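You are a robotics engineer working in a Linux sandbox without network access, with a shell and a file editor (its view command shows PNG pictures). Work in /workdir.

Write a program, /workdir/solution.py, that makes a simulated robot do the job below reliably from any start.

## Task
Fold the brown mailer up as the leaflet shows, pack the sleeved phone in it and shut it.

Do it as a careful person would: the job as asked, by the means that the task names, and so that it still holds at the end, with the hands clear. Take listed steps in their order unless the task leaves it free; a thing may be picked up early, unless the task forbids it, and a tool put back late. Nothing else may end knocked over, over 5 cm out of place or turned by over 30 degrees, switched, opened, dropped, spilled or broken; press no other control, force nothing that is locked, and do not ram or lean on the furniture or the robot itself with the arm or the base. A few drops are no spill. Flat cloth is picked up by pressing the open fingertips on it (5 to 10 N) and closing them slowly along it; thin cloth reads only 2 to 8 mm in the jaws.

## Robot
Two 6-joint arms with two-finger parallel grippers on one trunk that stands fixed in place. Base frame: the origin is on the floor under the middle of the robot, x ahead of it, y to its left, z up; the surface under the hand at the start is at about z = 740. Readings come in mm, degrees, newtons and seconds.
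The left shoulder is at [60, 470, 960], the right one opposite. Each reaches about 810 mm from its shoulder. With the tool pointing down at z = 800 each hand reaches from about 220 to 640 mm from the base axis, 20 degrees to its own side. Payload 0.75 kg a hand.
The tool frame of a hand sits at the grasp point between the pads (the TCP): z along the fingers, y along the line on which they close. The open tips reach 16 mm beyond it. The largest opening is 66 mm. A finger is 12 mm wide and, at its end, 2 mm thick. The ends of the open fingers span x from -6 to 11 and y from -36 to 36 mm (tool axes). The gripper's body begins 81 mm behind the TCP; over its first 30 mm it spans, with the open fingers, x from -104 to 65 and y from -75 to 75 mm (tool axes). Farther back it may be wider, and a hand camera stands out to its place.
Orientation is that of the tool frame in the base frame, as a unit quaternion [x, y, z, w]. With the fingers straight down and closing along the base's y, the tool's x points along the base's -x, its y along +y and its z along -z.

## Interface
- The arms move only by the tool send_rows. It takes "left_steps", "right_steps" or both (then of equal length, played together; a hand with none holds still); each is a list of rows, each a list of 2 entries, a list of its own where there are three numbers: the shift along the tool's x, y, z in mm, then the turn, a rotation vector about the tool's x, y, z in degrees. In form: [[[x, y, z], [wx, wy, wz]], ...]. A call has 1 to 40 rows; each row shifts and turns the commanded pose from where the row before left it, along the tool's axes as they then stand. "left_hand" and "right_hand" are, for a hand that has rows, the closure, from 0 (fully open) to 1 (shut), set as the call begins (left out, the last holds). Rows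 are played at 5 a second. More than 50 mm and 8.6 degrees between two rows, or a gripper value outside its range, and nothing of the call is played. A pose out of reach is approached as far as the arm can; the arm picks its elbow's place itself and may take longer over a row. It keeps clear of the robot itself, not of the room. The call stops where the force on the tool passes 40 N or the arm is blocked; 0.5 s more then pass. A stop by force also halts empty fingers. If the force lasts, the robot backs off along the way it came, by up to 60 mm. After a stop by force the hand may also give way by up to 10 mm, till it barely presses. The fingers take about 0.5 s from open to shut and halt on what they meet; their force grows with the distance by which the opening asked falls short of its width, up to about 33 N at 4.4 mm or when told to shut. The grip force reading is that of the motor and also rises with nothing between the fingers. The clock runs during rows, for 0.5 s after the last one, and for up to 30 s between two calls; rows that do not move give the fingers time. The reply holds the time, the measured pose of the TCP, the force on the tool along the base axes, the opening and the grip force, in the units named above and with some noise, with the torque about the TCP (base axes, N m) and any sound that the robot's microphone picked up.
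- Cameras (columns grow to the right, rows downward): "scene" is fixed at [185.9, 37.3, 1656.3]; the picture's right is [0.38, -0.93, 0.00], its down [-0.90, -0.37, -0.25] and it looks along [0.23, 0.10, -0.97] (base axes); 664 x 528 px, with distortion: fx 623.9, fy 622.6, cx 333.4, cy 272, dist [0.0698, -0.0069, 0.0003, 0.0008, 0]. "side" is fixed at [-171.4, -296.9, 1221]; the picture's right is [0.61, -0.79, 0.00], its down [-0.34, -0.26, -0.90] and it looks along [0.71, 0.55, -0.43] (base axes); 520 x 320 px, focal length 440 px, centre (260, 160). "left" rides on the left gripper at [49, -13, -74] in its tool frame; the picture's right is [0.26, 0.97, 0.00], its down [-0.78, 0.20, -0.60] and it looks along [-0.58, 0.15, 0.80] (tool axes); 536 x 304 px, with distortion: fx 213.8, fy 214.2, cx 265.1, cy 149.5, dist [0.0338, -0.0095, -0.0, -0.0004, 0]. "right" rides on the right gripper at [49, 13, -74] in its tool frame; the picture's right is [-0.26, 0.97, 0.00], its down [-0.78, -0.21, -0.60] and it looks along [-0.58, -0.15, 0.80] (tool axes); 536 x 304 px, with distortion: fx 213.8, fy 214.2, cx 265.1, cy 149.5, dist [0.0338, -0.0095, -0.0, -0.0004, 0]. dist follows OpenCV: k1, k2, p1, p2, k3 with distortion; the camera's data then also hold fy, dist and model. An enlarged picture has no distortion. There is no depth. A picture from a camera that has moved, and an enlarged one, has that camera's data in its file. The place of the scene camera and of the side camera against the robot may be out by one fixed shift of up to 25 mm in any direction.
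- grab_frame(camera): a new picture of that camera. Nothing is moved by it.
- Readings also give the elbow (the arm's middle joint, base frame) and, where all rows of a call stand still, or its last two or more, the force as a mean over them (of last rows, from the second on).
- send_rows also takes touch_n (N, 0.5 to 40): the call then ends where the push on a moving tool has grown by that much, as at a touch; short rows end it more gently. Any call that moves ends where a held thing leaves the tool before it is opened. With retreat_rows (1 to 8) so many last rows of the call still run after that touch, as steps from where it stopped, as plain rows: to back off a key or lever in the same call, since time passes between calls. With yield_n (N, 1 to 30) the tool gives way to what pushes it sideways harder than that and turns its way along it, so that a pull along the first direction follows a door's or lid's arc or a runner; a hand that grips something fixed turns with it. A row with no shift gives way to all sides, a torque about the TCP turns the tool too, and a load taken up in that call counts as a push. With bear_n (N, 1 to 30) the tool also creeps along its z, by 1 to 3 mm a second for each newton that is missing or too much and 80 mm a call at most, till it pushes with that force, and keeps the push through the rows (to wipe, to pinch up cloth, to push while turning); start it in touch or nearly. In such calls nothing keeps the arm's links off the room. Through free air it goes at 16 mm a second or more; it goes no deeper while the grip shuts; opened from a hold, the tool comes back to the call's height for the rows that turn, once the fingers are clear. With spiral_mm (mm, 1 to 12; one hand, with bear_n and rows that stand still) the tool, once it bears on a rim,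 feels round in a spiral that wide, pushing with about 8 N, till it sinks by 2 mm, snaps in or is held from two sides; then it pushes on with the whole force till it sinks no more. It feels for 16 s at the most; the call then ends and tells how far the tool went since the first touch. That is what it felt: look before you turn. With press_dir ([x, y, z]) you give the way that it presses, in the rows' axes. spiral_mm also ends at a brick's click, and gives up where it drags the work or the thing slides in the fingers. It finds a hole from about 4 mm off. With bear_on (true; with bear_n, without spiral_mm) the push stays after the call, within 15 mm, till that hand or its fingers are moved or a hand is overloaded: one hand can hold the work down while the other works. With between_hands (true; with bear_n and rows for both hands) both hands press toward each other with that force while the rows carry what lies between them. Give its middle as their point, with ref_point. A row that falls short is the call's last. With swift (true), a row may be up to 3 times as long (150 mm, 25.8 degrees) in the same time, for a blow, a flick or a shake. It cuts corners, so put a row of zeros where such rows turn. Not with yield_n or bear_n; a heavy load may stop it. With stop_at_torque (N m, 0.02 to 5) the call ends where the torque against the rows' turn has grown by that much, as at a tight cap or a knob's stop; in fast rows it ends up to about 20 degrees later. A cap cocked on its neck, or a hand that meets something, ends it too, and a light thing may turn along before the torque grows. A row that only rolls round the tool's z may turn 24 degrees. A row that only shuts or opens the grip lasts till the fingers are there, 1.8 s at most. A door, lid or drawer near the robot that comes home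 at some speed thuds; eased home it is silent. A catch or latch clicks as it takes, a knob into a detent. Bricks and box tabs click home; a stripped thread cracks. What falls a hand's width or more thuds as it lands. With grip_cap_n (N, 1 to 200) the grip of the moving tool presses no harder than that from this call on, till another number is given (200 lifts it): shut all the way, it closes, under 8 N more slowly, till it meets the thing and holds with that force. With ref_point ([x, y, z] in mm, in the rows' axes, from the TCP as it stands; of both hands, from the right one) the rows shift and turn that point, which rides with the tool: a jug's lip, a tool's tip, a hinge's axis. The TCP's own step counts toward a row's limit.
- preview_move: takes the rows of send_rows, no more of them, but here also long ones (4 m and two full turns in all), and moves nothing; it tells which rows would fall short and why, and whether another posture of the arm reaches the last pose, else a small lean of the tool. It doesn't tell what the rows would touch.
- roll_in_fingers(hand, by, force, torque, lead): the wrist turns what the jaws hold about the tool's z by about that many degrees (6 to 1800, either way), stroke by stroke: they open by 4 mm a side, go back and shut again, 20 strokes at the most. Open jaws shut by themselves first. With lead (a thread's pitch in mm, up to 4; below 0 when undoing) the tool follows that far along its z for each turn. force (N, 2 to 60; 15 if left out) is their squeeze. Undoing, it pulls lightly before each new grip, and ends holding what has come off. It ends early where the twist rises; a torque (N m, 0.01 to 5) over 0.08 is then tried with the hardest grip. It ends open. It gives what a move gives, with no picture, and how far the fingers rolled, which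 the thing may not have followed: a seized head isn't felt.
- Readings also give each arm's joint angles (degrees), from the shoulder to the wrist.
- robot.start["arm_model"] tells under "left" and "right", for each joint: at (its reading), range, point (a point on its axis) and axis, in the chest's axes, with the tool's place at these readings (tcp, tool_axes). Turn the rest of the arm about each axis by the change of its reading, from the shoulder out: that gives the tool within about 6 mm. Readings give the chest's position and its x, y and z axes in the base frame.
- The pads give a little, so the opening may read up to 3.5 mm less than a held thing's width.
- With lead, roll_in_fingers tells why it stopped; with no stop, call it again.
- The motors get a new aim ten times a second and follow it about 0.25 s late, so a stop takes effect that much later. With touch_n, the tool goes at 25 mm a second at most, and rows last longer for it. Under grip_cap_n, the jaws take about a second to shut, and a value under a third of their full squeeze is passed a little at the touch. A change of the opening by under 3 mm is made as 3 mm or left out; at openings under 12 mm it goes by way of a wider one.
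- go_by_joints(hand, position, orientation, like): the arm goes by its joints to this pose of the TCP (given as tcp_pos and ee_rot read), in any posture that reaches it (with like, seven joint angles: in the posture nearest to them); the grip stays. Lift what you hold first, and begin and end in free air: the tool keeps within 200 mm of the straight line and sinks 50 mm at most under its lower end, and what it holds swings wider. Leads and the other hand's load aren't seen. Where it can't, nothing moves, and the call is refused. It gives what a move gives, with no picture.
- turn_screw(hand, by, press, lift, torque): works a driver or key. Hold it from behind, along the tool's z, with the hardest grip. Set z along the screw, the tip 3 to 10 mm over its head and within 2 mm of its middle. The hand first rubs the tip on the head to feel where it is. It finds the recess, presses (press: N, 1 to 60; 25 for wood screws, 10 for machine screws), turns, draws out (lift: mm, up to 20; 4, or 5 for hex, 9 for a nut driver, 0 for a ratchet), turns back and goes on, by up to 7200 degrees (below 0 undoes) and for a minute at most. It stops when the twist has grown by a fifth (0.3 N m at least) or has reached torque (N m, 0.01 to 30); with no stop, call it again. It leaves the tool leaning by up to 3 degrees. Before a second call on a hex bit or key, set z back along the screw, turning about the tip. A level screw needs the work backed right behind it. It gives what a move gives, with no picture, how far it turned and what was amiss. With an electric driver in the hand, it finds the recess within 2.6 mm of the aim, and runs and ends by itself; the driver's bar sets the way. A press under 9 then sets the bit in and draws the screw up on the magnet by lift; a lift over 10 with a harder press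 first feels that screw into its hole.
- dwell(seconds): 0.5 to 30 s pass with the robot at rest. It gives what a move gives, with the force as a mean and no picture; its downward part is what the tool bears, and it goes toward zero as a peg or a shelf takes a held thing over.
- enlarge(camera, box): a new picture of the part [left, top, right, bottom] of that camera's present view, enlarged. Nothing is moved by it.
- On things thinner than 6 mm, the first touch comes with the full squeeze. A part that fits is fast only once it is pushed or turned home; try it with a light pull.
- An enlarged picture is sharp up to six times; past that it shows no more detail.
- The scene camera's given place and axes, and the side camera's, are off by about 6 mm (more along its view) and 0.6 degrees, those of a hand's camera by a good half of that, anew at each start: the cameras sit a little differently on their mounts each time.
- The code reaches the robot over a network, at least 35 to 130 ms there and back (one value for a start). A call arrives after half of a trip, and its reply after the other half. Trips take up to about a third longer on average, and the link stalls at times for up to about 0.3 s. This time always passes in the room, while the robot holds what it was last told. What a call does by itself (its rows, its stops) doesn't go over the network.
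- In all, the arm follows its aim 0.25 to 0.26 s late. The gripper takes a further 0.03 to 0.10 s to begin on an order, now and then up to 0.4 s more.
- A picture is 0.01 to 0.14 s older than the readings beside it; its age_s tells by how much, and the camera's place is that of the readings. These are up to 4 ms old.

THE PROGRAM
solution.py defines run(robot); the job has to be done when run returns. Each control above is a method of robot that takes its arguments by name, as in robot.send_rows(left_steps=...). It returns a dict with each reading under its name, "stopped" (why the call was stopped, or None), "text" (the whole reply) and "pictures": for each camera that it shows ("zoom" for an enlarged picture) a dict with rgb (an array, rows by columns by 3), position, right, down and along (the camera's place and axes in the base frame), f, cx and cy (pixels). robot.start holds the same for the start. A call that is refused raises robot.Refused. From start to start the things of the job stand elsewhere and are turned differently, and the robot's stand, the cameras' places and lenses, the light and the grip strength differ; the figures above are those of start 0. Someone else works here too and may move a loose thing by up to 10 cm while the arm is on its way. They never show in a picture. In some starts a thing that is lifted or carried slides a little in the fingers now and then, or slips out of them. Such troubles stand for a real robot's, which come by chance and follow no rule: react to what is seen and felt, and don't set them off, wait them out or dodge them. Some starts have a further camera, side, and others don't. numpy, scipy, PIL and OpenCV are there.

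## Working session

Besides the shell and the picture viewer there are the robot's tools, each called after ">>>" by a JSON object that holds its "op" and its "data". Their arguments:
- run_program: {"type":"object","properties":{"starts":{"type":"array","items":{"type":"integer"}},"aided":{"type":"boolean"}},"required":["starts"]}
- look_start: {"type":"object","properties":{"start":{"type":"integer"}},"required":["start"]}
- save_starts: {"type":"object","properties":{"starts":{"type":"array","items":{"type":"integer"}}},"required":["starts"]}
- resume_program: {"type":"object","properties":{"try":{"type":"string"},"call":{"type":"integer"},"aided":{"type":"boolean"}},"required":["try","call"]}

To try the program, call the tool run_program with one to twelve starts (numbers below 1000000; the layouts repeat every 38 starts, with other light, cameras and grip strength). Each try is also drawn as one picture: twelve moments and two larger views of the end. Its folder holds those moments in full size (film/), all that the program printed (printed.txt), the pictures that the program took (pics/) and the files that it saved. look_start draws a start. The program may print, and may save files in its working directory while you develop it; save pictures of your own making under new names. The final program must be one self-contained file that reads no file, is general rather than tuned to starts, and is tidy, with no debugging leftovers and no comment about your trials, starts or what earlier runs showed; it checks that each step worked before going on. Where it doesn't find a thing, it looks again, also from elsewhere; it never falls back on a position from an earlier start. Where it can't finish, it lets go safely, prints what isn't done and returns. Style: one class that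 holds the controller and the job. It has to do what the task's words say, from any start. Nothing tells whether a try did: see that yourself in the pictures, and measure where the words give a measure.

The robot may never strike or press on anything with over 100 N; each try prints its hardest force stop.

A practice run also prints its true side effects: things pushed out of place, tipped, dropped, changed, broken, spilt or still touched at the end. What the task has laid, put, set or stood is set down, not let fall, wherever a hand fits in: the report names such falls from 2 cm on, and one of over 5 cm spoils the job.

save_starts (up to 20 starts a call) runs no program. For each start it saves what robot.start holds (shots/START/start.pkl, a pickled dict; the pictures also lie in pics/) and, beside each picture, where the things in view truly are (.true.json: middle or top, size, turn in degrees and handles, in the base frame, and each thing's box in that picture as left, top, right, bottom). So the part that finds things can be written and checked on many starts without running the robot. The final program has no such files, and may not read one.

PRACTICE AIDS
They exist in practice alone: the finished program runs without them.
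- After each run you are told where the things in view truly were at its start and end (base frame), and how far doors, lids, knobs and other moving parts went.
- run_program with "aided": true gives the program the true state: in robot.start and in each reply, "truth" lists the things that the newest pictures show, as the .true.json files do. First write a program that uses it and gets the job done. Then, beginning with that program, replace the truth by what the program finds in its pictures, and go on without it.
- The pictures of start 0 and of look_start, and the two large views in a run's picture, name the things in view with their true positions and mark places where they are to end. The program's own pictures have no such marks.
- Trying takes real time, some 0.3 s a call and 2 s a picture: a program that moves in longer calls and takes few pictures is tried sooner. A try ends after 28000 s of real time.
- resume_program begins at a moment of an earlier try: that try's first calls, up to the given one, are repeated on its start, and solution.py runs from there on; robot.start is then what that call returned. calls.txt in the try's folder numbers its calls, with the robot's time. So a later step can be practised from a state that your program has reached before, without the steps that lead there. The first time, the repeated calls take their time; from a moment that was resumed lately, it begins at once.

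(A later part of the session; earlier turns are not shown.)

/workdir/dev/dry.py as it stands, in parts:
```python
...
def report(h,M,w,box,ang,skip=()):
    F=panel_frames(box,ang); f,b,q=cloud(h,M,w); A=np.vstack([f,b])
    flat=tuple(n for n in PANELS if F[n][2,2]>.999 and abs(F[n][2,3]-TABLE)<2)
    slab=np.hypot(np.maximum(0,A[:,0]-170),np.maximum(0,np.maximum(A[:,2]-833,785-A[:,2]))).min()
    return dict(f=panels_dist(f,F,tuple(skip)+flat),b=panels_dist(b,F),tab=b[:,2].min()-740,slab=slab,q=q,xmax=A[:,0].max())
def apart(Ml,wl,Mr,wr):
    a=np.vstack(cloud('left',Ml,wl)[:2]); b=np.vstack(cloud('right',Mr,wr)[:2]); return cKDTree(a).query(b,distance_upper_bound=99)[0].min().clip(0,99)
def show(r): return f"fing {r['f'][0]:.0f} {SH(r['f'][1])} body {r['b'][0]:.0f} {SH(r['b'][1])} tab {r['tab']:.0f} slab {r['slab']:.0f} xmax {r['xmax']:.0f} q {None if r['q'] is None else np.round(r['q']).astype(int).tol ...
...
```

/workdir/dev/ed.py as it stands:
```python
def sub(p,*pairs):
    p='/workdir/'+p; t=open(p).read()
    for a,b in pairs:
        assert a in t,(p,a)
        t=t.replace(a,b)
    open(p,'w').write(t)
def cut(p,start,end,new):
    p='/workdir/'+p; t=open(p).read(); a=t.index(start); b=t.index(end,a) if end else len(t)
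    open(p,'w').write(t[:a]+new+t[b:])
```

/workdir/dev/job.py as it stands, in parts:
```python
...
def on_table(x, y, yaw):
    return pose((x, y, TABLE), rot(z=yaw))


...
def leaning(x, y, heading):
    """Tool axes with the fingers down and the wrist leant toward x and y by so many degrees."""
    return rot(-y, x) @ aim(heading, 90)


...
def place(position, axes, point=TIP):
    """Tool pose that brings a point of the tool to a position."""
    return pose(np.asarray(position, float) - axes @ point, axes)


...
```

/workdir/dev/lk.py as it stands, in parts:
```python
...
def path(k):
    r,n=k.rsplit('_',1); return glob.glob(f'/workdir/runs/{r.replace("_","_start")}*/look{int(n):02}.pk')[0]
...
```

>>> {"op": "resume_program", "data": {"try": "086_start50", "call": 572, "aided": true}}

```text
start 50: the program ran to its end; ended at 1220 s after 67 calls; force stops 0; side effects: rb tray was pushed out of place; return box is still touched; picture: runs/088_start50/film.png
truly, at the start (base frame, mm): brown mailer middle [338.0, 155.0, 741.0], turned -116.0 degrees; sleeved phone middle [385.0, -94.0, 756.0], turned -112.0 degrees; brown mailer inside top [341.0, 153.0, 743.0], turned -116.0 degrees; brown mailer left outer wall middle [390.0, 259.0, 741.0], turned to 0.0 degrees (shut 90.0, open 0.0); brown mailer left wall top middle [401.0, 282.0, 741.0], turned to 0.0 degrees (shut 90.0, open 0.0); brown mailer left front ear middle [321.0, 289.0, 741.0], turned to -0.0 degrees (shut 90.0, open 0.0); brown mailer left inner wall middle [412.0, 304.0, 741.0], turned to 0.0 degrees (shut 90.0, open 0.0); brown mailer right inner wall middle [263.0, 5.0, 741.0], turned to 0.0 degrees (shut 90.0, open 0.0); brown mailer right wall top middle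 [275.0, 28.0, 741.0], turned to 0.0 degrees (shut 90.0, open 0.0); brown mailer right outer wall middle [286.0, 51.0, 741.0], turned to 0.0 degrees (shut 90.0, open 0.0); brown mailer right back ear middle [355.0, 20.0, 741.0], turned to 0.0 degrees (shut 90.0, open 0.0); brown mailer left back ear middle [456.0, 222.0, 741.0], turned to 0.0 degrees (shut 90.0, open 0.0); brown mailer front wall middle [270.0, 189.0, 741.0], turned to 0.0 degrees (shut 90.0, open 0.0); blue parts tray middle [385.0, -94.0, 745.0], turned -112.0 degrees; brown mailer right front ear middle [220.0, 87.0, 741.0], turned to -0.0 degrees (shut 90.0, open 0.0); brown mailer back wall middle [406.0, 120.0, 741.0], turned to -0.0 degrees (shut 90.0, open 0.0)
truly, at the end (base frame, mm): brown mailer middle [351.0, 35.0, 741.0], turned -90.0 degrees; sleeved phone middle [386.0, -318.0, 756.0], turned -111.0 degrees; brown mailer inside top [355.0, 35.0, 743.0], turned -90.0 degrees; brown mailer left front ear middle [319.0, 124.0, 763.0], turned to 91.1 degrees (shut 90.0, open 0.0); brown mailer front wall middle [296.0, 35.0, 764.0], turned to 88.0 degrees (shut 90.0, open 0.0); brown mailer left back ear middle [382.0, 126.0, 764.0], turned to 87.7 degrees (shut 90.0, open 0.0); brown mailer back wall middle [405.0, 35.0, 764.0], turned to 88.0 degrees (shut 90.0, open 0.0); brown mailer left outer wall middle [350.0, 151.0, 742.0], turned to 1.0 degrees (shut 90.0, open 0.0); brown mailer left wall top middle [350.0, 177.0, 742.0], turned to 0.1 degrees (shut 90.0, open 0.0); brown mailer lid middle [407.0, 35.0, 839.0], turned to 0.5 degrees (shut 90.0, open 0.0); brown mailer left lid wing middle [407.0, 133.0, 841.0], turned to 0.2 degrees (shut 90.0, open 0.0); brown mailer right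 inner wall middle [351.0, -52.0, 765.0], turned to 89.4 degrees (shut 90.0, open 0.0); brown mailer left inner wall middle [350.0, 202.0, 743.0], turned to -0.1 degrees (shut 90.0, open 0.0); brown mailer right front ear middle [319.0, -55.0, 764.0], turned to 89.4 degrees (shut 90.0, open 0.0); brown mailer right wall top middle [351.0, -55.0, 787.0], turned to 89.7 degrees (shut 90.0, open 0.0); brown mailer right outer wall middle [351.0, -59.0, 764.0], turned to 89.3 degrees (shut 90.0, open 0.0)
truly, parts that move: brown mailer left outer wall turns from 90 (shut) to 0 (open) degrees: 0 at the start, 0 to 1 on the way, 1 at the end; brown mailer left wall top turns from 90 (shut) to 0 (open) degrees: 0 at the start, 0 to 0.3 on the way, 0.1 at the end; brown mailer left front ear turns from 90 (shut) to 0 (open) degrees: -0 at the start, -0 to 91.2 on the way, 91.1 at the end; brown mailer left inner wall turns from 90 (shut) to 0 (open) degrees: 0 at the start, -0.1 to 0 on the way, -0.1 at the end; brown mailer right inner wall turns from 90 (shut) to 0 (open) degrees: 0 at the start, 0 to 112.1 on the way, 89.4 at the end; brown mailer right wall top turns from 90 (shut) to 0 (open) degrees: 0 at the start, 0 to 98.6 on the way, 89.7 at the end; brown mailer right outer wall turns from 90 (shut) to 0 (open) degrees: 0 at the start, 0 to 90.6 on the way, 89.3 at the end; brown mailer right back ear turns from 90 (shut) to 0 (open) degrees: 0 at the start, 0 to 91 on the way, 89.4 at the end
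roll 232  in 68.8,21.7 out 98.8,16.7 lean 9.5 g 1.3 F [ 7.  -2.5  6.2] | 90 97 42 ears 90 91 walls 87 86
roll 245  in 72.8,15.6 out 98.3,14.5 lean 2.5 g 3.8 F [10.2 -5.   8.1] | 90 99 52 ears 90 90 walls 87 86
leant     in 80.7,19.5 out 102.5,21.8 lean -5.8 g 7.0 F [26.6 -8.2 10.2] | 88 97 61 ears 89 89 walls 87 86
pinched   in 81.2,19.6 out 101.6,21.7 lean -5.8 g 10.7 F [23.8 -7.2 10.6] | 88 96 63 ears 89 89 walls 87 86
rocked    in 83.5,22.5 out 100.3,21.4 lean 4.0 g 11.2 F [-3.6  4.2 -1. ] | 88 90 71 ears 89 89 walls 87 86
leant     in 83.4,20.2 out 101.2,22.1 lean -6.0 g 8.4 F [22.4 -7.2 10.8] | 89 84 79 ears 89 89 walls 87 86
pinched   in 84.8,20.6 out 100.1,22.3 lean -6.2 g 13.8 F [17.2 -3.8 14.1] | 90 75 92 ears 90 90 walls 87 86
rocked    in 90.8,22.4 out 99.4,21.9 lean 3.5 g 17.2 F [2.5 3.5 5.4] | 90 68 112 ears 90 90 walls 87 86
back      in 91.1,21.0 out 99.8,21.6 lean -3.5 g 17.3 F [17.4 -5.5 10.8] | 91 77 103 ears 90 90 walls 87 86
HEARD click, click
pulled    in 91.0,15.5 out 99.9,16.1 lean -3.6 g 11.7 F [ 4.2  3.5 19.2] | 90 80 100 ears 90 90 walls 87 86
pulled    in 91.1,11.0 out 100.2,11.6 lean -3.8 g 9.4 F [ 1.1  5.5 14. ] | 90 80 100 ears 90 90 walls 87 87
opened    in 84.4,3.3 out 110.3,5.3 lean -4.5 g 0.1 F [ 2.8 -2.1  0. ] | 89 80 98 ears 89 89 walls 88 88
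pressed   in 90.0,44.1 out 90.0,44.1 lean 13.9 g 22.2 F [-14.3   8.2  22.9] | 89 88 91 ears 89 89 walls 88 88
```

```bash
cd /workdir/dev && rm -f e1.py; cat dry.py; cat t4.py
```

```text
"""offline dry run: reach and clearances"""
from dj import *
from scipy.spatial import cKDTree
def _loft(secs,step):
    P=[]
    for (s0,*a),(s1,*b) in zip(secs,secs[1:]):
        for t in np.linspace(0,1,max(2,int((s1-s0)/step)+1)):
            x0,x1,y0,y1=np.array(a)*(1-t)+np.array(b)*t; z=16-(s0+(s1-s0)*t)
            xs=np.linspace(x0,x1,max(2,int((x1-x0)/step)+1)); ys=np.linspace(y0,y1,max(2,int((y1-y0)/step)+1))
            P+=[(x,y,z) for i,x in enumerate(xs) for j,y in enumerate(ys) if t in(0,1) or i in(0,len(xs)-1) or j in(0,len(ys)-1)]
    return np.array(P)
FING=_loft([(0,-2.5,9.5,0,2),(52,-20,17,3.2,25),(80,-30,22,5,31),(97,-30,25,5,31)],4)
def _body(g):
    return np.vstack([_loft(s,9) for s in ([(97,-35,25,-75,75),(125,-35,25,-75,75)],[(125,-30,30,-30,30),(216,-30,30,-30,30)],[(105,-104,-60,-23,23),(160,-104,-60,-23,23)],
      [(130,-60,-30,-15,15),(170,-60,-30,-15,15)],[(90,42,65,-13*g-12,-13*g+12),(115,25,65,-13*g-12,-13*g+12)])])
BODY={h:_body(SIDE[h]) for h in HANDS}
def fingers(w): return np.vstack([FING+[0,w/2,0],(FING+[0,w/2,0])*[1,-1,1]])
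def poly_dist(P,o):
    a=np.array(o,float); b=np.roll(a,-1,0); e=b-a; keep=(e*e).sum(1)>1e-9; a=a[keep]; e=e[keep]; b=b[keep]
    d=P[:,None,:2]-a; t=np.clip((d*e).sum(2)/(e*e).sum(1),0,1); r=np.linalg.norm(d-t[...,None]*e,axis=2).min(1)
    y=P[:,None,1]; ins=(((a[:,1]>y)!=(b[:,1]>y))&(d[...,0]<e[:,0]*d[...,1]/np.where(e[:,1]==0,1e-9,e[:,1]))).sum(1)%2==1
    return np.hypot(np.where(ins,0,r),np.maximum(0,abs(P[:,2]-1.4)-1.4))
def panels_dist(P,F,skip=(),far=30):
    best=(far,'')
    for n,(_,_,_,o) in PANELS.items():
        if n in skip: continue
        L=apply(inv(F[n]),P); o=np.array(o); m=(abs(L[:,2])<best[0]+3)&(L[:,:2]>o.min(0)-best[0]).all(1)&(L[:,:2]<o.max(0)+best[0]).all(1)
        if m.any():
            d=poly_dist(L[m],o).min()
            if d<best[0]: best=(d,n)
    return best
def cloud(h,M,w):
    f=fingers(w); b=apply(M,BODY[h])
    try:
        q=joints_for(h,M); F=links(h,q); arm=np.linspace(F[2][:3,3],F[4][:3,3],16); b=np.vstack([b,arm-[0,0,25],arm+[0,25,0],arm-[0,25,0]])
    except Trouble: q=None
    return apply(M,f[f[:,2]<10]),b,q
def report(h,M,w,box,ang,skip=()):
    F=panel_frames(box,ang); f,b,q=cloud(h,M,w); A=np.vstack([f,b])
    flat=tuple(n for n in PANELS if F[n][2,2]>.999 and abs(F[n][2,3]-TABLE)<2)
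    slab=np.hypot(np.maximum(0,A[:,0]-170),np.maximum(0,np.maximum(A[:,2]-833,785-A[:,2]))).min()
    return dict(f=panels_dist(f,F,tuple(skip)+flat),b=panels_dist(b,F),tab=b[:,2].min()-740,slab=slab,q=q,xmax=A[:,0].max())
def apart(Ml,wl,Mr,wr):
    a=np.vstack(cloud('left',Ml,wl)[:2]); b=np.vstack(cloud('right',Mr,wr)[:2]); return cKDTree(a).query(b,distance_upper_bound=99)[0].min().clip(0,99)
def show(r): return f"fing {r['f'][0]:.0f} {SH(r['f'][1])} body {r['b'][0]:.0f} {SH(r['b'][1])} tab {r['tab']:.0f} slab {r['slab']:.0f} xmax {r['xmax']:.0f} q {None if r['q'] is None else np.round(r['q']).astype(int).tolist()}"
class Dry(Dev):
    skip=(); quiet=True; every=2
    def __init__(s,box,angle={}):
        s._g={h:joints_for(h,s.rest_pose(h)) for h in HANDS}; s.goal={}
        class R: Refused=KeyError; start={h+'_opening':66 for h in HANDS}
        super().__init__(R); s.box=box; s.angle.update(angle); s.worst={}; s.rows=0
    def read_pose(s,h): return tool_pose(h,s.goal.get(h,s._g[h]))
    def commands(s,h,path,forces=None):
        o=OTHER[h]
        for q in list(path)[::-s.every]:
            M=tool_pose(h,q); r=report(h,M,s.opening[h],s.box,s.angle,s.skip)
            for k,v in (('fing',r['f']),('body',r['b']),('tab',(r['tab'],'')),('slab',(r['slab'],'')),('-x',(-r['xmax'],'')),('lee',(leeway(q),f'j{1+np.argmin(np.minimum(q-JOINT_RANGE[:,0],JOINT_RANGE[:,1]-q))}')),
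                ('hands',(apart(*((M,s.opening[h],s.wanted(o),s.opening[o]) if h=='left' else (s.wanted(o),s.opening[o],M,s.opening[h]))),''))):
                if k not in s.worst or v[0]<s.worst[k][0]: s.worst[k]=(v[0],h[0]+':'+SH(v[1]))
        s.rows+=len(path); return super().commands(h,path,forces)
    def send(s,c,**k):
        for h in HANDS: s.reply[h+'_opening']=s.opening[h]+(10 if k.get('grip_cap_n',200)<200 else 0) if getattr(s,'what','')!='pack the phone' else 55; s.reply[h+'_opening']=s.reply[h+'_opening'] or 2; s.reply[h+'_gripper_force']=8; s.reply[h+'_ft_force']=np.array([0,0,30.])
    def jump(s,h,M): s.goal[h]=s.solve(h,M)
    def check_still(s): pass
    def dump(s,*a): pass
    def trace(s,*a): pass
    def look(s,*a): pass
    def wait(s,t): s.rows+=5*t
    def dbg(s,tag,*a,**k): s.mark(tag)
    def mark(s,tag=''):
        if s.worst: print(f'{tag:10}',' | '.join(f'{k} {v:.0f} {n}' for k,(v,n) in s.worst.items()),f'| t {s.rows/5:.0f}')
        s.worst={}
"""dry run of the whole job after prepare, with random outcomes"""
from dry import *
import sys,collections
class D(Dry):
    every=4
    def __init__(s,rng,far):
        s.rng=rng; U=rng.uniform
        super().__init__(on_table(np.clip(far-205,315,345)+U(-9,9),18+U(-9,9),U(-4,4))); s.far=far
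        s.tray_place=on_table(U(300,450),U(-250,0),U(0,180)); s.tray=s.phone=on_table(U(360,400),U(-350,-300),yaw_of(s.tray_place))
    def dbg(s,*a,**k): pass
    def note(s,*a): pass
    def find_tray(s): pass
    def find_phone(s,h=None): h and s.view_down(s.phone[:2,3],170)
    def view(s,n): pass
    def withdraw(s): raise SystemError
    def attempt(s,what,done,step,look,tries=3):
        if done(): return
        s.what=what; U=s.rng.uniform
        try: step(0)
        except Trouble as t:
            import traceback; FAIL[what+': '+str(t)+' @'+'/'.join(f.name for f in traceback.extract_tb(t.__traceback__)[1:4])].append((round(s.far),*s.box[:2,3].round(),round(yaw_of(s.box))))
            for h in HANDS: s.gate[h]=None; s.jump(h,s.rest_pose(h)); s.opening[h]=66
        A=s.angle; h='left' if 'left' in what else 'right'
        if what=='lift the front wall': A['front']=U(8,18)
        if what=='lift the tuck flap': A['tuck']=U(8,18)
        if what=='raise the front wall': A['front']=U(83,92); A['left front ear']=A['right front ear']=U(-24,0)
        if what=='lift the back wall': A['back']=U(36,54); A['lid']=U(0,3)
        if what=='raise the back wall': A['back']=U(83,90); A['lid']=U(0,10)
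        if what.endswith(' ear'): A[what[9:]]=U(74,90)
        if 'side flap' in what: A[h+' inner']=U(9,20)
        if what.endswith('side wall') and 'raise' in what: A[h+' outer']=U(36,46); A[h+' top']=U(45,55); A[h+' inner']=U(14,24)
        if 'latch' in what: A[h+' outer']=A[h+' top']=A[h+' inner']=90; A['front']=U(84,90); A['back']=U(82,90)
        if 'wing' in what: A[h+' wing']=U(80,95)
        if what=='bend the tuck flap': A['tuck']=U(44,60)
        if what=='lower the lid': A['lid']=U(34,48)
        if what=='shut the lid': A['lid']=90; A['tuck']=90
        if what=='pack the phone': s.phone=s.box
        if what not in('move the mailer',): s.box=s.box@pose((U(-3,3),U(-3,3),0),rot(z=U(-1.5,1.5)))
        W=WORST[what]
        for k,v in s.worst.items():
            if k not in W or v[0]<W[k][0]: W[k]=v
        s.worst={}; TIME[what]=s.rows/5; s.rows=0
    def carry(s,h,spot,az,route,*a):
        super().carry(h,spot,az,route,*a); U=s.rng.uniform
        if a: s.tray=route[-1]
        else: s.box=route[-1]@pose((U(-8,8),U(-8,8),0),rot(z=U(-4,4)))
    def drag(s,spots,route,*a): super().drag(spots,route,*a); s.box=route[-1]
FAIL=collections.defaultdict(list); WORST=collections.defaultdict(dict); TIME={}
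if len(sys.argv)>2: D.commands=MailerJob.commands
for i in range(int(sys.argv[1])):
    rng=np.random.default_rng(i); j=D(rng,[512,724,560,620][i%4])
    for st in (j.raise_walls,j.fold_ears,j.fold_sides,j.pack_phone,j.shut_lid,j.return_tray): st()
for w,W in WORST.items(): print(f'{w:32}',' | '.join(f'{k} {v:.0f} {n}' for k,(v,n) in W.items() if k not in('fing',)),f't {TIME[w]:.0f}')
for k,v in FAIL.items(): print(len(v),k,np.array(v[:4]).astype(int).tolist())
```

```bash
cd /workdir; cat src/d_look.py; cat src/f_lid.py
```

```text
    # ------------------------------------------------------------ looking

    def take(self, name, reply, key):
        """A view from a picture of a camera, with the camera where it truly is."""
        picture = reply['pictures'][key]
        view = make_view(picture, camera_frame(picture))
        if name in HANDS:
            view.readings = joints_for(name, view.frame @ inv(CAMERA_MOUNT[name]))
            view.frame = tool_pose(name, view.readings + self.zero[name]) @ self.mount[name]
        elif self.scene_frame is not None:
            view.frame = self.scene_frame
        return view

    def view(self, name):
        view = self.take(name, self.robot.grab_frame(camera=name), name)
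        if name == 'scene':
            self.overview = view
        return view

    def close_view(self, hand, point, half_width):
        """An enlarged view of the surroundings of a point."""
        picture = self.robot.start['pictures'][hand]
        x, y, depth = apply(inv(self.where(hand) @ self.mount[hand]), point)
        size = np.array(picture['rgb'].shape[1::-1])
        half = np.minimum(picture['f'] * half_width / depth * np.array([1, .8]), size / 2)
        middle = np.clip(np.array([picture['cx'], picture['cy']]) + picture['f'] * np.array([x, y]) / depth, half, size - half)
        return self.take(hand, self.robot.enlarge(camera=hand, box=np.r_[middle - half, middle + half].astype(int).tolist()), 'zoom')

    def find_blank(self):
        """Find the flat blank anywhere on the table: from above, else with the hands' cameras."""
        for name in ('scene',) + HANDS:
            view = self.view(name)
            box, quality = search([view], mailer_solids({}), ('card',), on_table(380, 60, 0), 360, np.arange(0, 360, 4), 6)
            if quality > .35:
                self.box, *_, share = fit([view], box, self.angle, {'box': (20, 5), 'camera': (.1, .01)}, (8, 4, 2, 2))
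                if share > .35:
                    return view
        raise Trouble('the blank was not found')

    def survey(self):
        """Photograph the flat blank from many postures, and learn from that where the arms and cameras truly are."""
        for _ in range(3):
            self.find_blank()
            before, shots = self.box, []
            centre = apply(before, BLANK_MIDDLE)
            for hand in HANDS:
                s = SIDE[hand]
                anchor = np.array([np.clip(centre[0], 330, 390), s * np.clip(s * centre[1], 30, 230), TABLE])
                for azimuth, dip, roll in SURVEY:
                    spot = anchor - aim(-s * azimuth, dip)[:, 2] * (140 + .4 * norm(anchor - centre))
                    target = facing(spot, centre, s * roll)
                    if self.room(hand, [target]) > 3:
                        self.swing(hand, target)
                        self.stay(hand, 1)
                        shots += self.locate_camera(hand)
                self.leave(hand)
            scene = self.find_blank()
            if norm(self.box[:3, 3] - before[:3, 3]) < 3 and min(sum(shot[0] == h for shot in shots) for h in HANDS) >= 3:
                self.surveys.append((before, shots))
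                self.adjust(scene)
                return
        raise Trouble('the cameras could not be matched to the blank')

    def locate_camera(self, hand):
        """The joint readings of a hand and the frame of its camera over the blank, if it sees enough."""
        view = self.view(hand)
        view.frame = sight(view, self.box)
        _, _, (frame,), share = fit([view], self.box, self.angle, {'box': (.01, .01), 'camera': (20, 6)}, (16, 8, 4, 2, 2, 2))
        self.note('shot', hand, share)
        return [(hand, view.readings, inv(self.box) @ frame)] if share > .75 else []

    def adjust(self, scene):
        """Solve for the zeros of the joints, the mounts of the cameras and the places of the surveyed blanks."""
        def unpack(x):
            zeros = dict(zip(HANDS, (x[:6], x[12:18])))
            mounts = {hand: CAMERA_MOUNT[hand] @ pose(m[:3], rot(*m[3:])) for hand, m in zip(HANDS, (x[6:12], x[18:24]))}
            return zeros, mounts, [box @ pose((a, b, 0), rot(z=c)) for (box, _), (a, b, c) in zip(self.surveys, x[24:].reshape(-1, 3))]

        def misses(x):
            zeros, mounts, boxes = unpack(x)
            rows = [.4 * x / sigma]
            for box, (_, shots) in zip(boxes, self.surveys):
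                for hand, q, frame in shots:
                    seen, expected = box @ frame, tool_pose(hand, q + zeros[hand]) @ mounts[hand]
                    rows += [apply(seen - expected, (0, 0, 110)), 2 * rotvec(seen[:3, :3] @ expected[:3, :3].T)]
            return np.concatenate(rows)

        sigma = np.array(([.5, .7, .7, 2, 2, 2] + [2.5] * 3 + [.3] * 3) * 2 + [30, 30, 5] * len(self.surveys))
        result = least_squares(misses, np.zeros(len(sigma)), loss='soft_l1', f_scale=1.5, x_scale=sigma)
        self.note('adjust', result.fun[len(sigma):].std(), result.x)
        zeros, self.mount, boxes = unpack(result.x)
        for hand in HANDS:
            self.goal[hand] = self.goal[hand] + zeros[hand] - self.zero[hand]
        self.zero = zeros
        scene.frame = camera_frame(self.robot.start['pictures']['scene'])
        seen, *_ = fit([scene], search([scene], mailer_solids({}), ('card',), boxes[-1], 90, np.arange(-4, 5), 3)[0],
                       self.angle, {'box': (20, 5), 'camera': (.1, .01)}, (6, 3, 2))
        scene.frame = boxes[-1] @ inv(seen) @ scene.frame
        self.box, _, (self.scene_frame,), _ = fit([scene], boxes[-1], self.angle, {'box': (.01, .01), 'camera': (15, .6)}, (3, 2, 2))

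    def find_limits(self):
        """Learn where the table begins, and how far it is free ahead."""
        view, xs, ys = self.view('scene'), np.arange(420, 760, 4), np.arange(-260, 460, 4)
        self.edge = 160 + 4 * np.argmax((table_map(view, range(160, 320, 4), ys) == KIND['table']).sum(1) > 25)
        kinds = table_map(view, xs, ys)
        paper = cv2.morphologyEx(np.uint8(kinds == KIND['paper']), cv2.MORPH_OPEN, np.ones((3, 3), np.uint8))
        count, labels, stats, _ = cv2.connectedComponentsWithStats(cv2.dilate(paper, np.ones((5, 5), np.uint8)))
        large = [i for i in range(1, count) if stats[i, cv2.CC_STAT_AREA] > 600]
        self.far = min([xs[(paper & (labels == i)).any(1)].min() for i in large] + [xs[-1]])

    def find_thing(self, name, solids, kinds, height):
        """Find a thing on the table: from above, else with the right hand's camera from
        several places. Given a height, the hand then measures its place from there."""
        for y in (None, -330, -200, -60, 100):
            view = self.view('scene') if y is None else self.view_down((380, y), 240)
            found, quality = search([view], solids, kinds, on_table(380, -150, 0), 360, np.arange(0, 180, 6), 6)
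            if quality > .3 and height:
                view = self.view_down(found[:2, 3], height)
                found, quality = search([view], solids, kinds, found, 80, np.arange(-90, 90, 4), 4)
            self.note(name, found[:2, 3], yaw_of(found), quality)
            if quality > .3:
                return search([view], solids, kinds, found, 6, np.arange(-4, 5), 1)[0]
        raise Trouble(f'the {name} was not found')

    def view_down(self, spot, height):
        """A view from the right hand, held over a spot on the table."""
        x, y = spot
        above = np.array([np.clip(x - 35, 270, 410), min(y, -110), TABLE + height])
        self.swing('right', facing(above, (x, y, TABLE), 0), grip=OPEN)
        self.stay('right', 2)
        view = self.view('right')
        self.leave('right')
        return view

    def find_tray(self):
        self.tray = self.find_thing('tray', [TRAY], ('tray',) + PHONE_KINDS, 230)

    def find_phone(self, height=None):
        self.phone = self.find_thing('phone', [PHONE], PHONE_KINDS, height)

    def look(self, *creases):
        """Find the mailer's place and the angles of its creases anew; the named ones may have turned far."""
        free = [hand for hand in HANDS if self.gate[hand] is None]
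        shapes = [self.angle] + [{**self.angle, name: angle} for name in creases[:1] for angle in (45, 88)]
        for camera, reach, turn in [('scene', 0, 0), ('scene', 132, 40), ('scene', 320, 180)] + [(hand, 320, 180) for hand in free]:
            box, first = self.box, self.view(camera)
            if reach:
                box, _ = max((search([first], mailer_solids(shape), ('card',), box, reach, np.arange(-turn, turn + 1, 4), 4)
                              for shape in shapes), key=lambda found: found[1])
            views = [first] + [self.close_view(hand, apply(box, (0, 40, 50)), 230) for hand in free]
            box, angles = bend_to_match(views, box, self.angle, creases)
            frames = panel_frames(box, angles)
            slack = {name: 10 if name in creases else .5 if frames[name][2, 2] > .998 else 3 for name in PANELS if name not in self.fixed}
            box, angles, _, share = fit(views, box, angles, {**slack, 'box': (8, 4), 'camera': (1, .25)}, (8, 5, 3, 2, 2))
            self.share = share
            if share > (.75 if reach else .85):
                self.box, self.angle = box, angles
                return
        raise Trouble('the mailer was not found')

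    def check_still(self):
        """Make sure that nothing has been moved since the last look from above."""
        before, now = self.overview, self.view('scene')
        things = np.isin(before.kinds, [KIND[name] for name in ('card', 'tray') + PHONE_KINDS])
        bare = np.isin(now.kinds, (KIND['table'], KIND['tray'])) & (now.kinds != before.kinds) & (now.rgb[..., 1] > .6 * now.bright)
        count = cv2.erode(np.uint8(things & bare), np.ones((4, 4), np.uint8)).sum()
        self.still = count
        if count > 80:
            raise Trouble('something was moved meanwhile')

    # ------------------------------------------------------------ packing and shutting

    def pack(self, hand, phone):
        """Take the phone by its long sides and lay it in the mailer."""
        s = -SIDE[hand]
        grips = [place(apply(phone, (0, 0, -2)), aim(yaw_of(phone) + turn, 90)) for turn in (90, -90)]
        grip = max(grips, key=lambda target: self.room(hand, [target]))
        self.contact[hand] = TIP
        self.enter(hand, pose((0, 0, 40)) @ grip, OPEN, out=0, up=60)
        way_down = line(self.wanted(hand), grip, 5, 1)
        self.bend(hand, way_down, [np.zeros(3)] * len(way_down), 3, touch_n=20)
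        self.stay(hand, 7, grip=0, grip_cap_n=20)
        self.dbg('gripped', hand)
        if not 49 < self.reply[hand + '_opening'] < 62:
            raise Trouble('the fingers missed the phone')
        self.force[hand] = np.array([0, 0, 2.])
        self.shift(hand, (0, 0, 28), 8, loaded=True)
        self.dbg('lifted', hand)
        at = lambda x, y, z: self.at((x, y, z), leaning(0, -13, 90 + s * 90))
        for stop in (at(s * 190, -22, 44), at(s * 190, -22, 77), at(0, -19, 77), at(0, -17, 56)):
            self.glide(hand, stop, 16, 5, loaded=True)
            if self.reply[hand + '_opening'] < 45:
                raise Trouble('the phone slipped out of the fingers')
        way_down = line(self.wanted(hand), at(0, 2, 20), 4, 1)
        self.bend(hand, way_down, [self.force[hand]] * len(way_down), 3, loaded=True)
        self.dbg('down', hand)
        self.stay(hand, 3, force=(0, 0, -3), loaded=True)
        self.dbg('set', hand)
        self.stay(hand, 4, force=(0, 0, 0), grip=OPEN, grip_cap_n=200)
        self.dbg('open', hand)
        self.glide(hand, at(0, 0, 36), 5)
        self.glide(hand, at(0, -22, 66), 8)
        self.glide(hand, at(s * 200, -30, 100))
        self.gate[hand] = None
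        self.leave(hand)

    def clamp_lid(self, hand):
        """Hold the upright lid by its top and bear down on it, so that the mailer cannot turn."""
        s, lid = -SIDE[hand], self.frame('lid')
        axes = lid[:3, :3] @ rot(-90) @ leaning(s * 35, 0, 90 + s * 90)
        target = place(apply(lid, (-s * 8, 200, MID)), axes)
        self.contact[hand] = TIP
        self.enter(hand, pose(-60 * axes[:, 2]) @ target, 40, out=60, up=30)
        self.glide(hand, target, 10)
        self.stay(hand, 5, grip=0)
        self.goal[hand] = self.joints(hand)
        self.stay(hand, force=(0, 0, -14))

    def unclamp(self, hand):
        self.stay(hand, 3, force=(0, 0, 0))
        self.stay(hand, 4, grip=40)
        self.shift(hand, -60 * self.wanted(hand)[:3, 2], 15)
        self.leave(hand)

    def fold_wing(self, hand):
        s = -SIDE[hand]
        axes = lambda a: leaning(s * 52, np.interp(a, (0, 90, 160), (12, 0, -12)), -90)
        self.push_round(hand, f'{hand} wing', (s * 109, 168, 0), axes, 158, 4)

    def bend_tuck(self, hand, last):
        """Pinch the end of the tuck flap and turn it about its crease while the lid stands upright."""
        s, first = -SIDE[hand], self.angle['tuck']
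        at = lambda angle: self.frame('tuck', tuck=angle) @ place((s * 57, 224, MID), aim(-90 - s * 68, 0, -s * 90))
        self.contact[hand] = TIP
        self.enter(hand, at(first) @ pose((0, 0, -50)), 44, out=60, up=30)
        self.glide(hand, at(first), 10)
        self.stay(hand, 5, grip=0)
        self.dbg('pinched', hand)
        if self.reply[hand + '_opening'] < .8:
            raise Trouble('the fingers missed the tuck flap')
        angles = steps(first, last, 4)
        self.follow(hand, [at(a) for a in angles], [(0, 0, -4)] * len(angles))
        self.wait(12)
        self.dbg('held', hand)
        self.follow(hand, [at(a) for a in steps(last, .6 * last, 5)])
        self.stay(hand, force=(0, 0, 0), grip=16)
        self.shift(hand, -50 * self.wanted(hand)[:3, 2], 12)
        self.dbg('off', hand)
        self.gate[hand] = pose((0, 60 * SIDE[hand], 40)) @ self.wanted(hand)
        self.leave(hand)

    def lower_lid(self, hand):
        """Bring the lid well down, with its corner between the fingertips."""
        s, first, opening = -SIDE[hand], self.angle['lid'], 18
        heading = 90 + s * 90
        self.contact[hand] = point = fingertip(-np.sign(aim(heading, 90)[1, 1]), opening)

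        def at(lid):
            axes = leaning(s * 16, np.interp(lid, (30, 64), (0, -6)), heading)
            return place(apply(self.frame('tuck', lid=lid), (0, 214.5, 2)), self.box[:3, :3] @ axes, point)

        self.enter(hand, pose((0, 0, 30)) @ at(first), opening, out=60, up=20)
        self.press(hand, at(first), 8)
        angles = steps(first, 64, 3)
        forces = [self.along((0, -np.interp(a, (10, 35), (2.5, 0)), -np.interp(a, (10, 45), (8, 3)))) for a in angles]
        self.bend(hand, [at(a) for a in angles], forces, 5)
        self.wait(10)
        self.dbg('held', hand)
        angles = steps(64, 32, 4)
        self.follow(hand, [at(a) for a in angles], [np.zeros(3)] * len(angles))
        self.shift(hand, (0, 0, 25))
        self.leave(hand)

    def hold_hinge(self, hand):
        """Bear on the lowered lid next to its hinge."""
        s = -SIDE[hand]
        lid = max(48, self.angle['lid'])
        x, y, z = apply(inv(self.box) @ self.frame('lid', lid=lid), (s * 34, np.interp(self.angle['lid'], (40, 53), (107, 103.5)), 0))
        self.hold(hand, x, y, leaning(s * 47, 0, 90 + s * 90), 0, 5, z=z)
        self.stay(hand, force=self.along((0, -4, -16)))
        self.dbg('backed', hand)

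    def tuck_in(self, hand):
        """Straddle the corner of the lid: one finger pushes the tuck flap in, the other the lid down."""
        s, other = -SIDE[hand], OTHER[hand]
        lid, tuck, opening = self.angle['lid'], self.angle['tuck'], 40
        if lid > 66:
            raise Trouble('the lid is too low for its flap to swing in')
        heading = 90 + s * 90
        front = -np.sign(aim(heading, 90)[1, 1])
        axes = lambda lid: self.box[:3, :3] @ leaning(s * 10, -np.interp(lid, (64, 76, 90), (14, 23, 25)), heading)

        def lead(*stages):
            poses, forces = [], []
            for start, end in zip(np.array(stages), np.array(stages[1:])):
                for t in steps(0, 1, 1 / (abs(end - start) / (3, 5)).max()):
                    a, b = start + (end - start) * t
                    frame = self.frame('tuck', lid=a, tuck=b)
                    poses.append(place(apply(frame, (0, 228.5, -.5)), axes(a), fingertip(front, opening)))
                    forces.append(max(0, b - tuck) * .13 * frame[:3, 2] - (0, 0, 2 * (a > 60)))
            return poses, forces

        poses, forces = lead((lid, tuck - 25), (lid, tuck), (max(lid, 54), tuck + 8))
        self.contact[hand] = fingertip(front, opening)
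        self.enter(hand, pose((0, 0, 25)) @ poses[0], opening, out=60, up=30)
        self.glide(hand, poses[0], 8)
        self.bend(hand, poses, forces, 2)
        self.bend(hand, *lead((max(lid, 54), tuck + 8), (max(lid, 59), 90), (63, 107), (72, 105), (76, 100)), 6)
        self.contact[hand] = fingertip(-front, opening)
        on_lid = lambda a, y: place(apply(self.frame('lid', lid=a), (0, y, 0)), axes(a), self.contact[hand])
        poses = [on_lid(76, y) for y in (171, 175, 179, 183)] + [on_lid(a, 183) for a in steps(76, 92, 2)]
        self.bend(hand, poses, [np.array([0, 0, -3.])] * len(poses), 3)
        self.goal[hand] = self.joints(hand)
        self.stay(hand, force=(0, 0, -10))
        self.dbg('pressed', hand)
        self.leave(other, up=20)
        self.wait(10)
        self.dbg('shut', hand)
        self.leave(hand, up=40)
```

```bash
cd /workdir/dev && cat > /tmp/h.py <<'EOF'
import sys; sys.path.insert(0,'/workdir/dev')
from dry import *
box=on_table(350,40,-90); at=lambda p,ax: box@place(p,ax)
ang=dict.fromkeys(PANELS,0.); ang.update(front=88,back=86,lid=5,tuck=12,**{f'{h} {e} ear':88 for h in HANDS for e in('front','back')},**{'left outer':90,'left top':90,'left inner':90})
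for hx,hl in((32,22),(38,22),(38,26),(42,24),(30,28)):
    H=at((-hx,-8,2.8),leaning(-hl,-5,-90))
    print(hx,hl,show(report('left',H,0,box,ang)),[round(apart(H,0,at((90.5,-8,15),leaning(l,-7,-90)),15)) for l in(-6,-3,0,3)])
EOF
python3 /tmp/h.py
```

```text
32 22 fing 5 Linner body 9 Lwing tab 61 slab 55 xmax 396 q [51, 35, 106, 28, 21, -154] [5, 10, 14, 20]
38 22 fing 0 Linner body 9 Lwing tab 61 slab 55 xmax 396 q [50, 34, 107, 29, 21, -156] [9, 15, 20, 26]
38 26 fing 0 Ltop body 9 Lwing tab 54 slab 55 xmax 396 q [49, 34, 110, 45, 19, -172] [17, 22, 28, 34]
42 24 fing 0 Ltop body 9 Lwing tab 57 slab 55 xmax 396 q [49, 34, 109, 37, 19, -164] [17, 22, 28, 33]
30 28 fing 0 Ltop body 9 Lwing tab 50 slab 55 xmax 396 q [49, 34, 109, 52, 18, -178] [14, 19, 25, 30]
```

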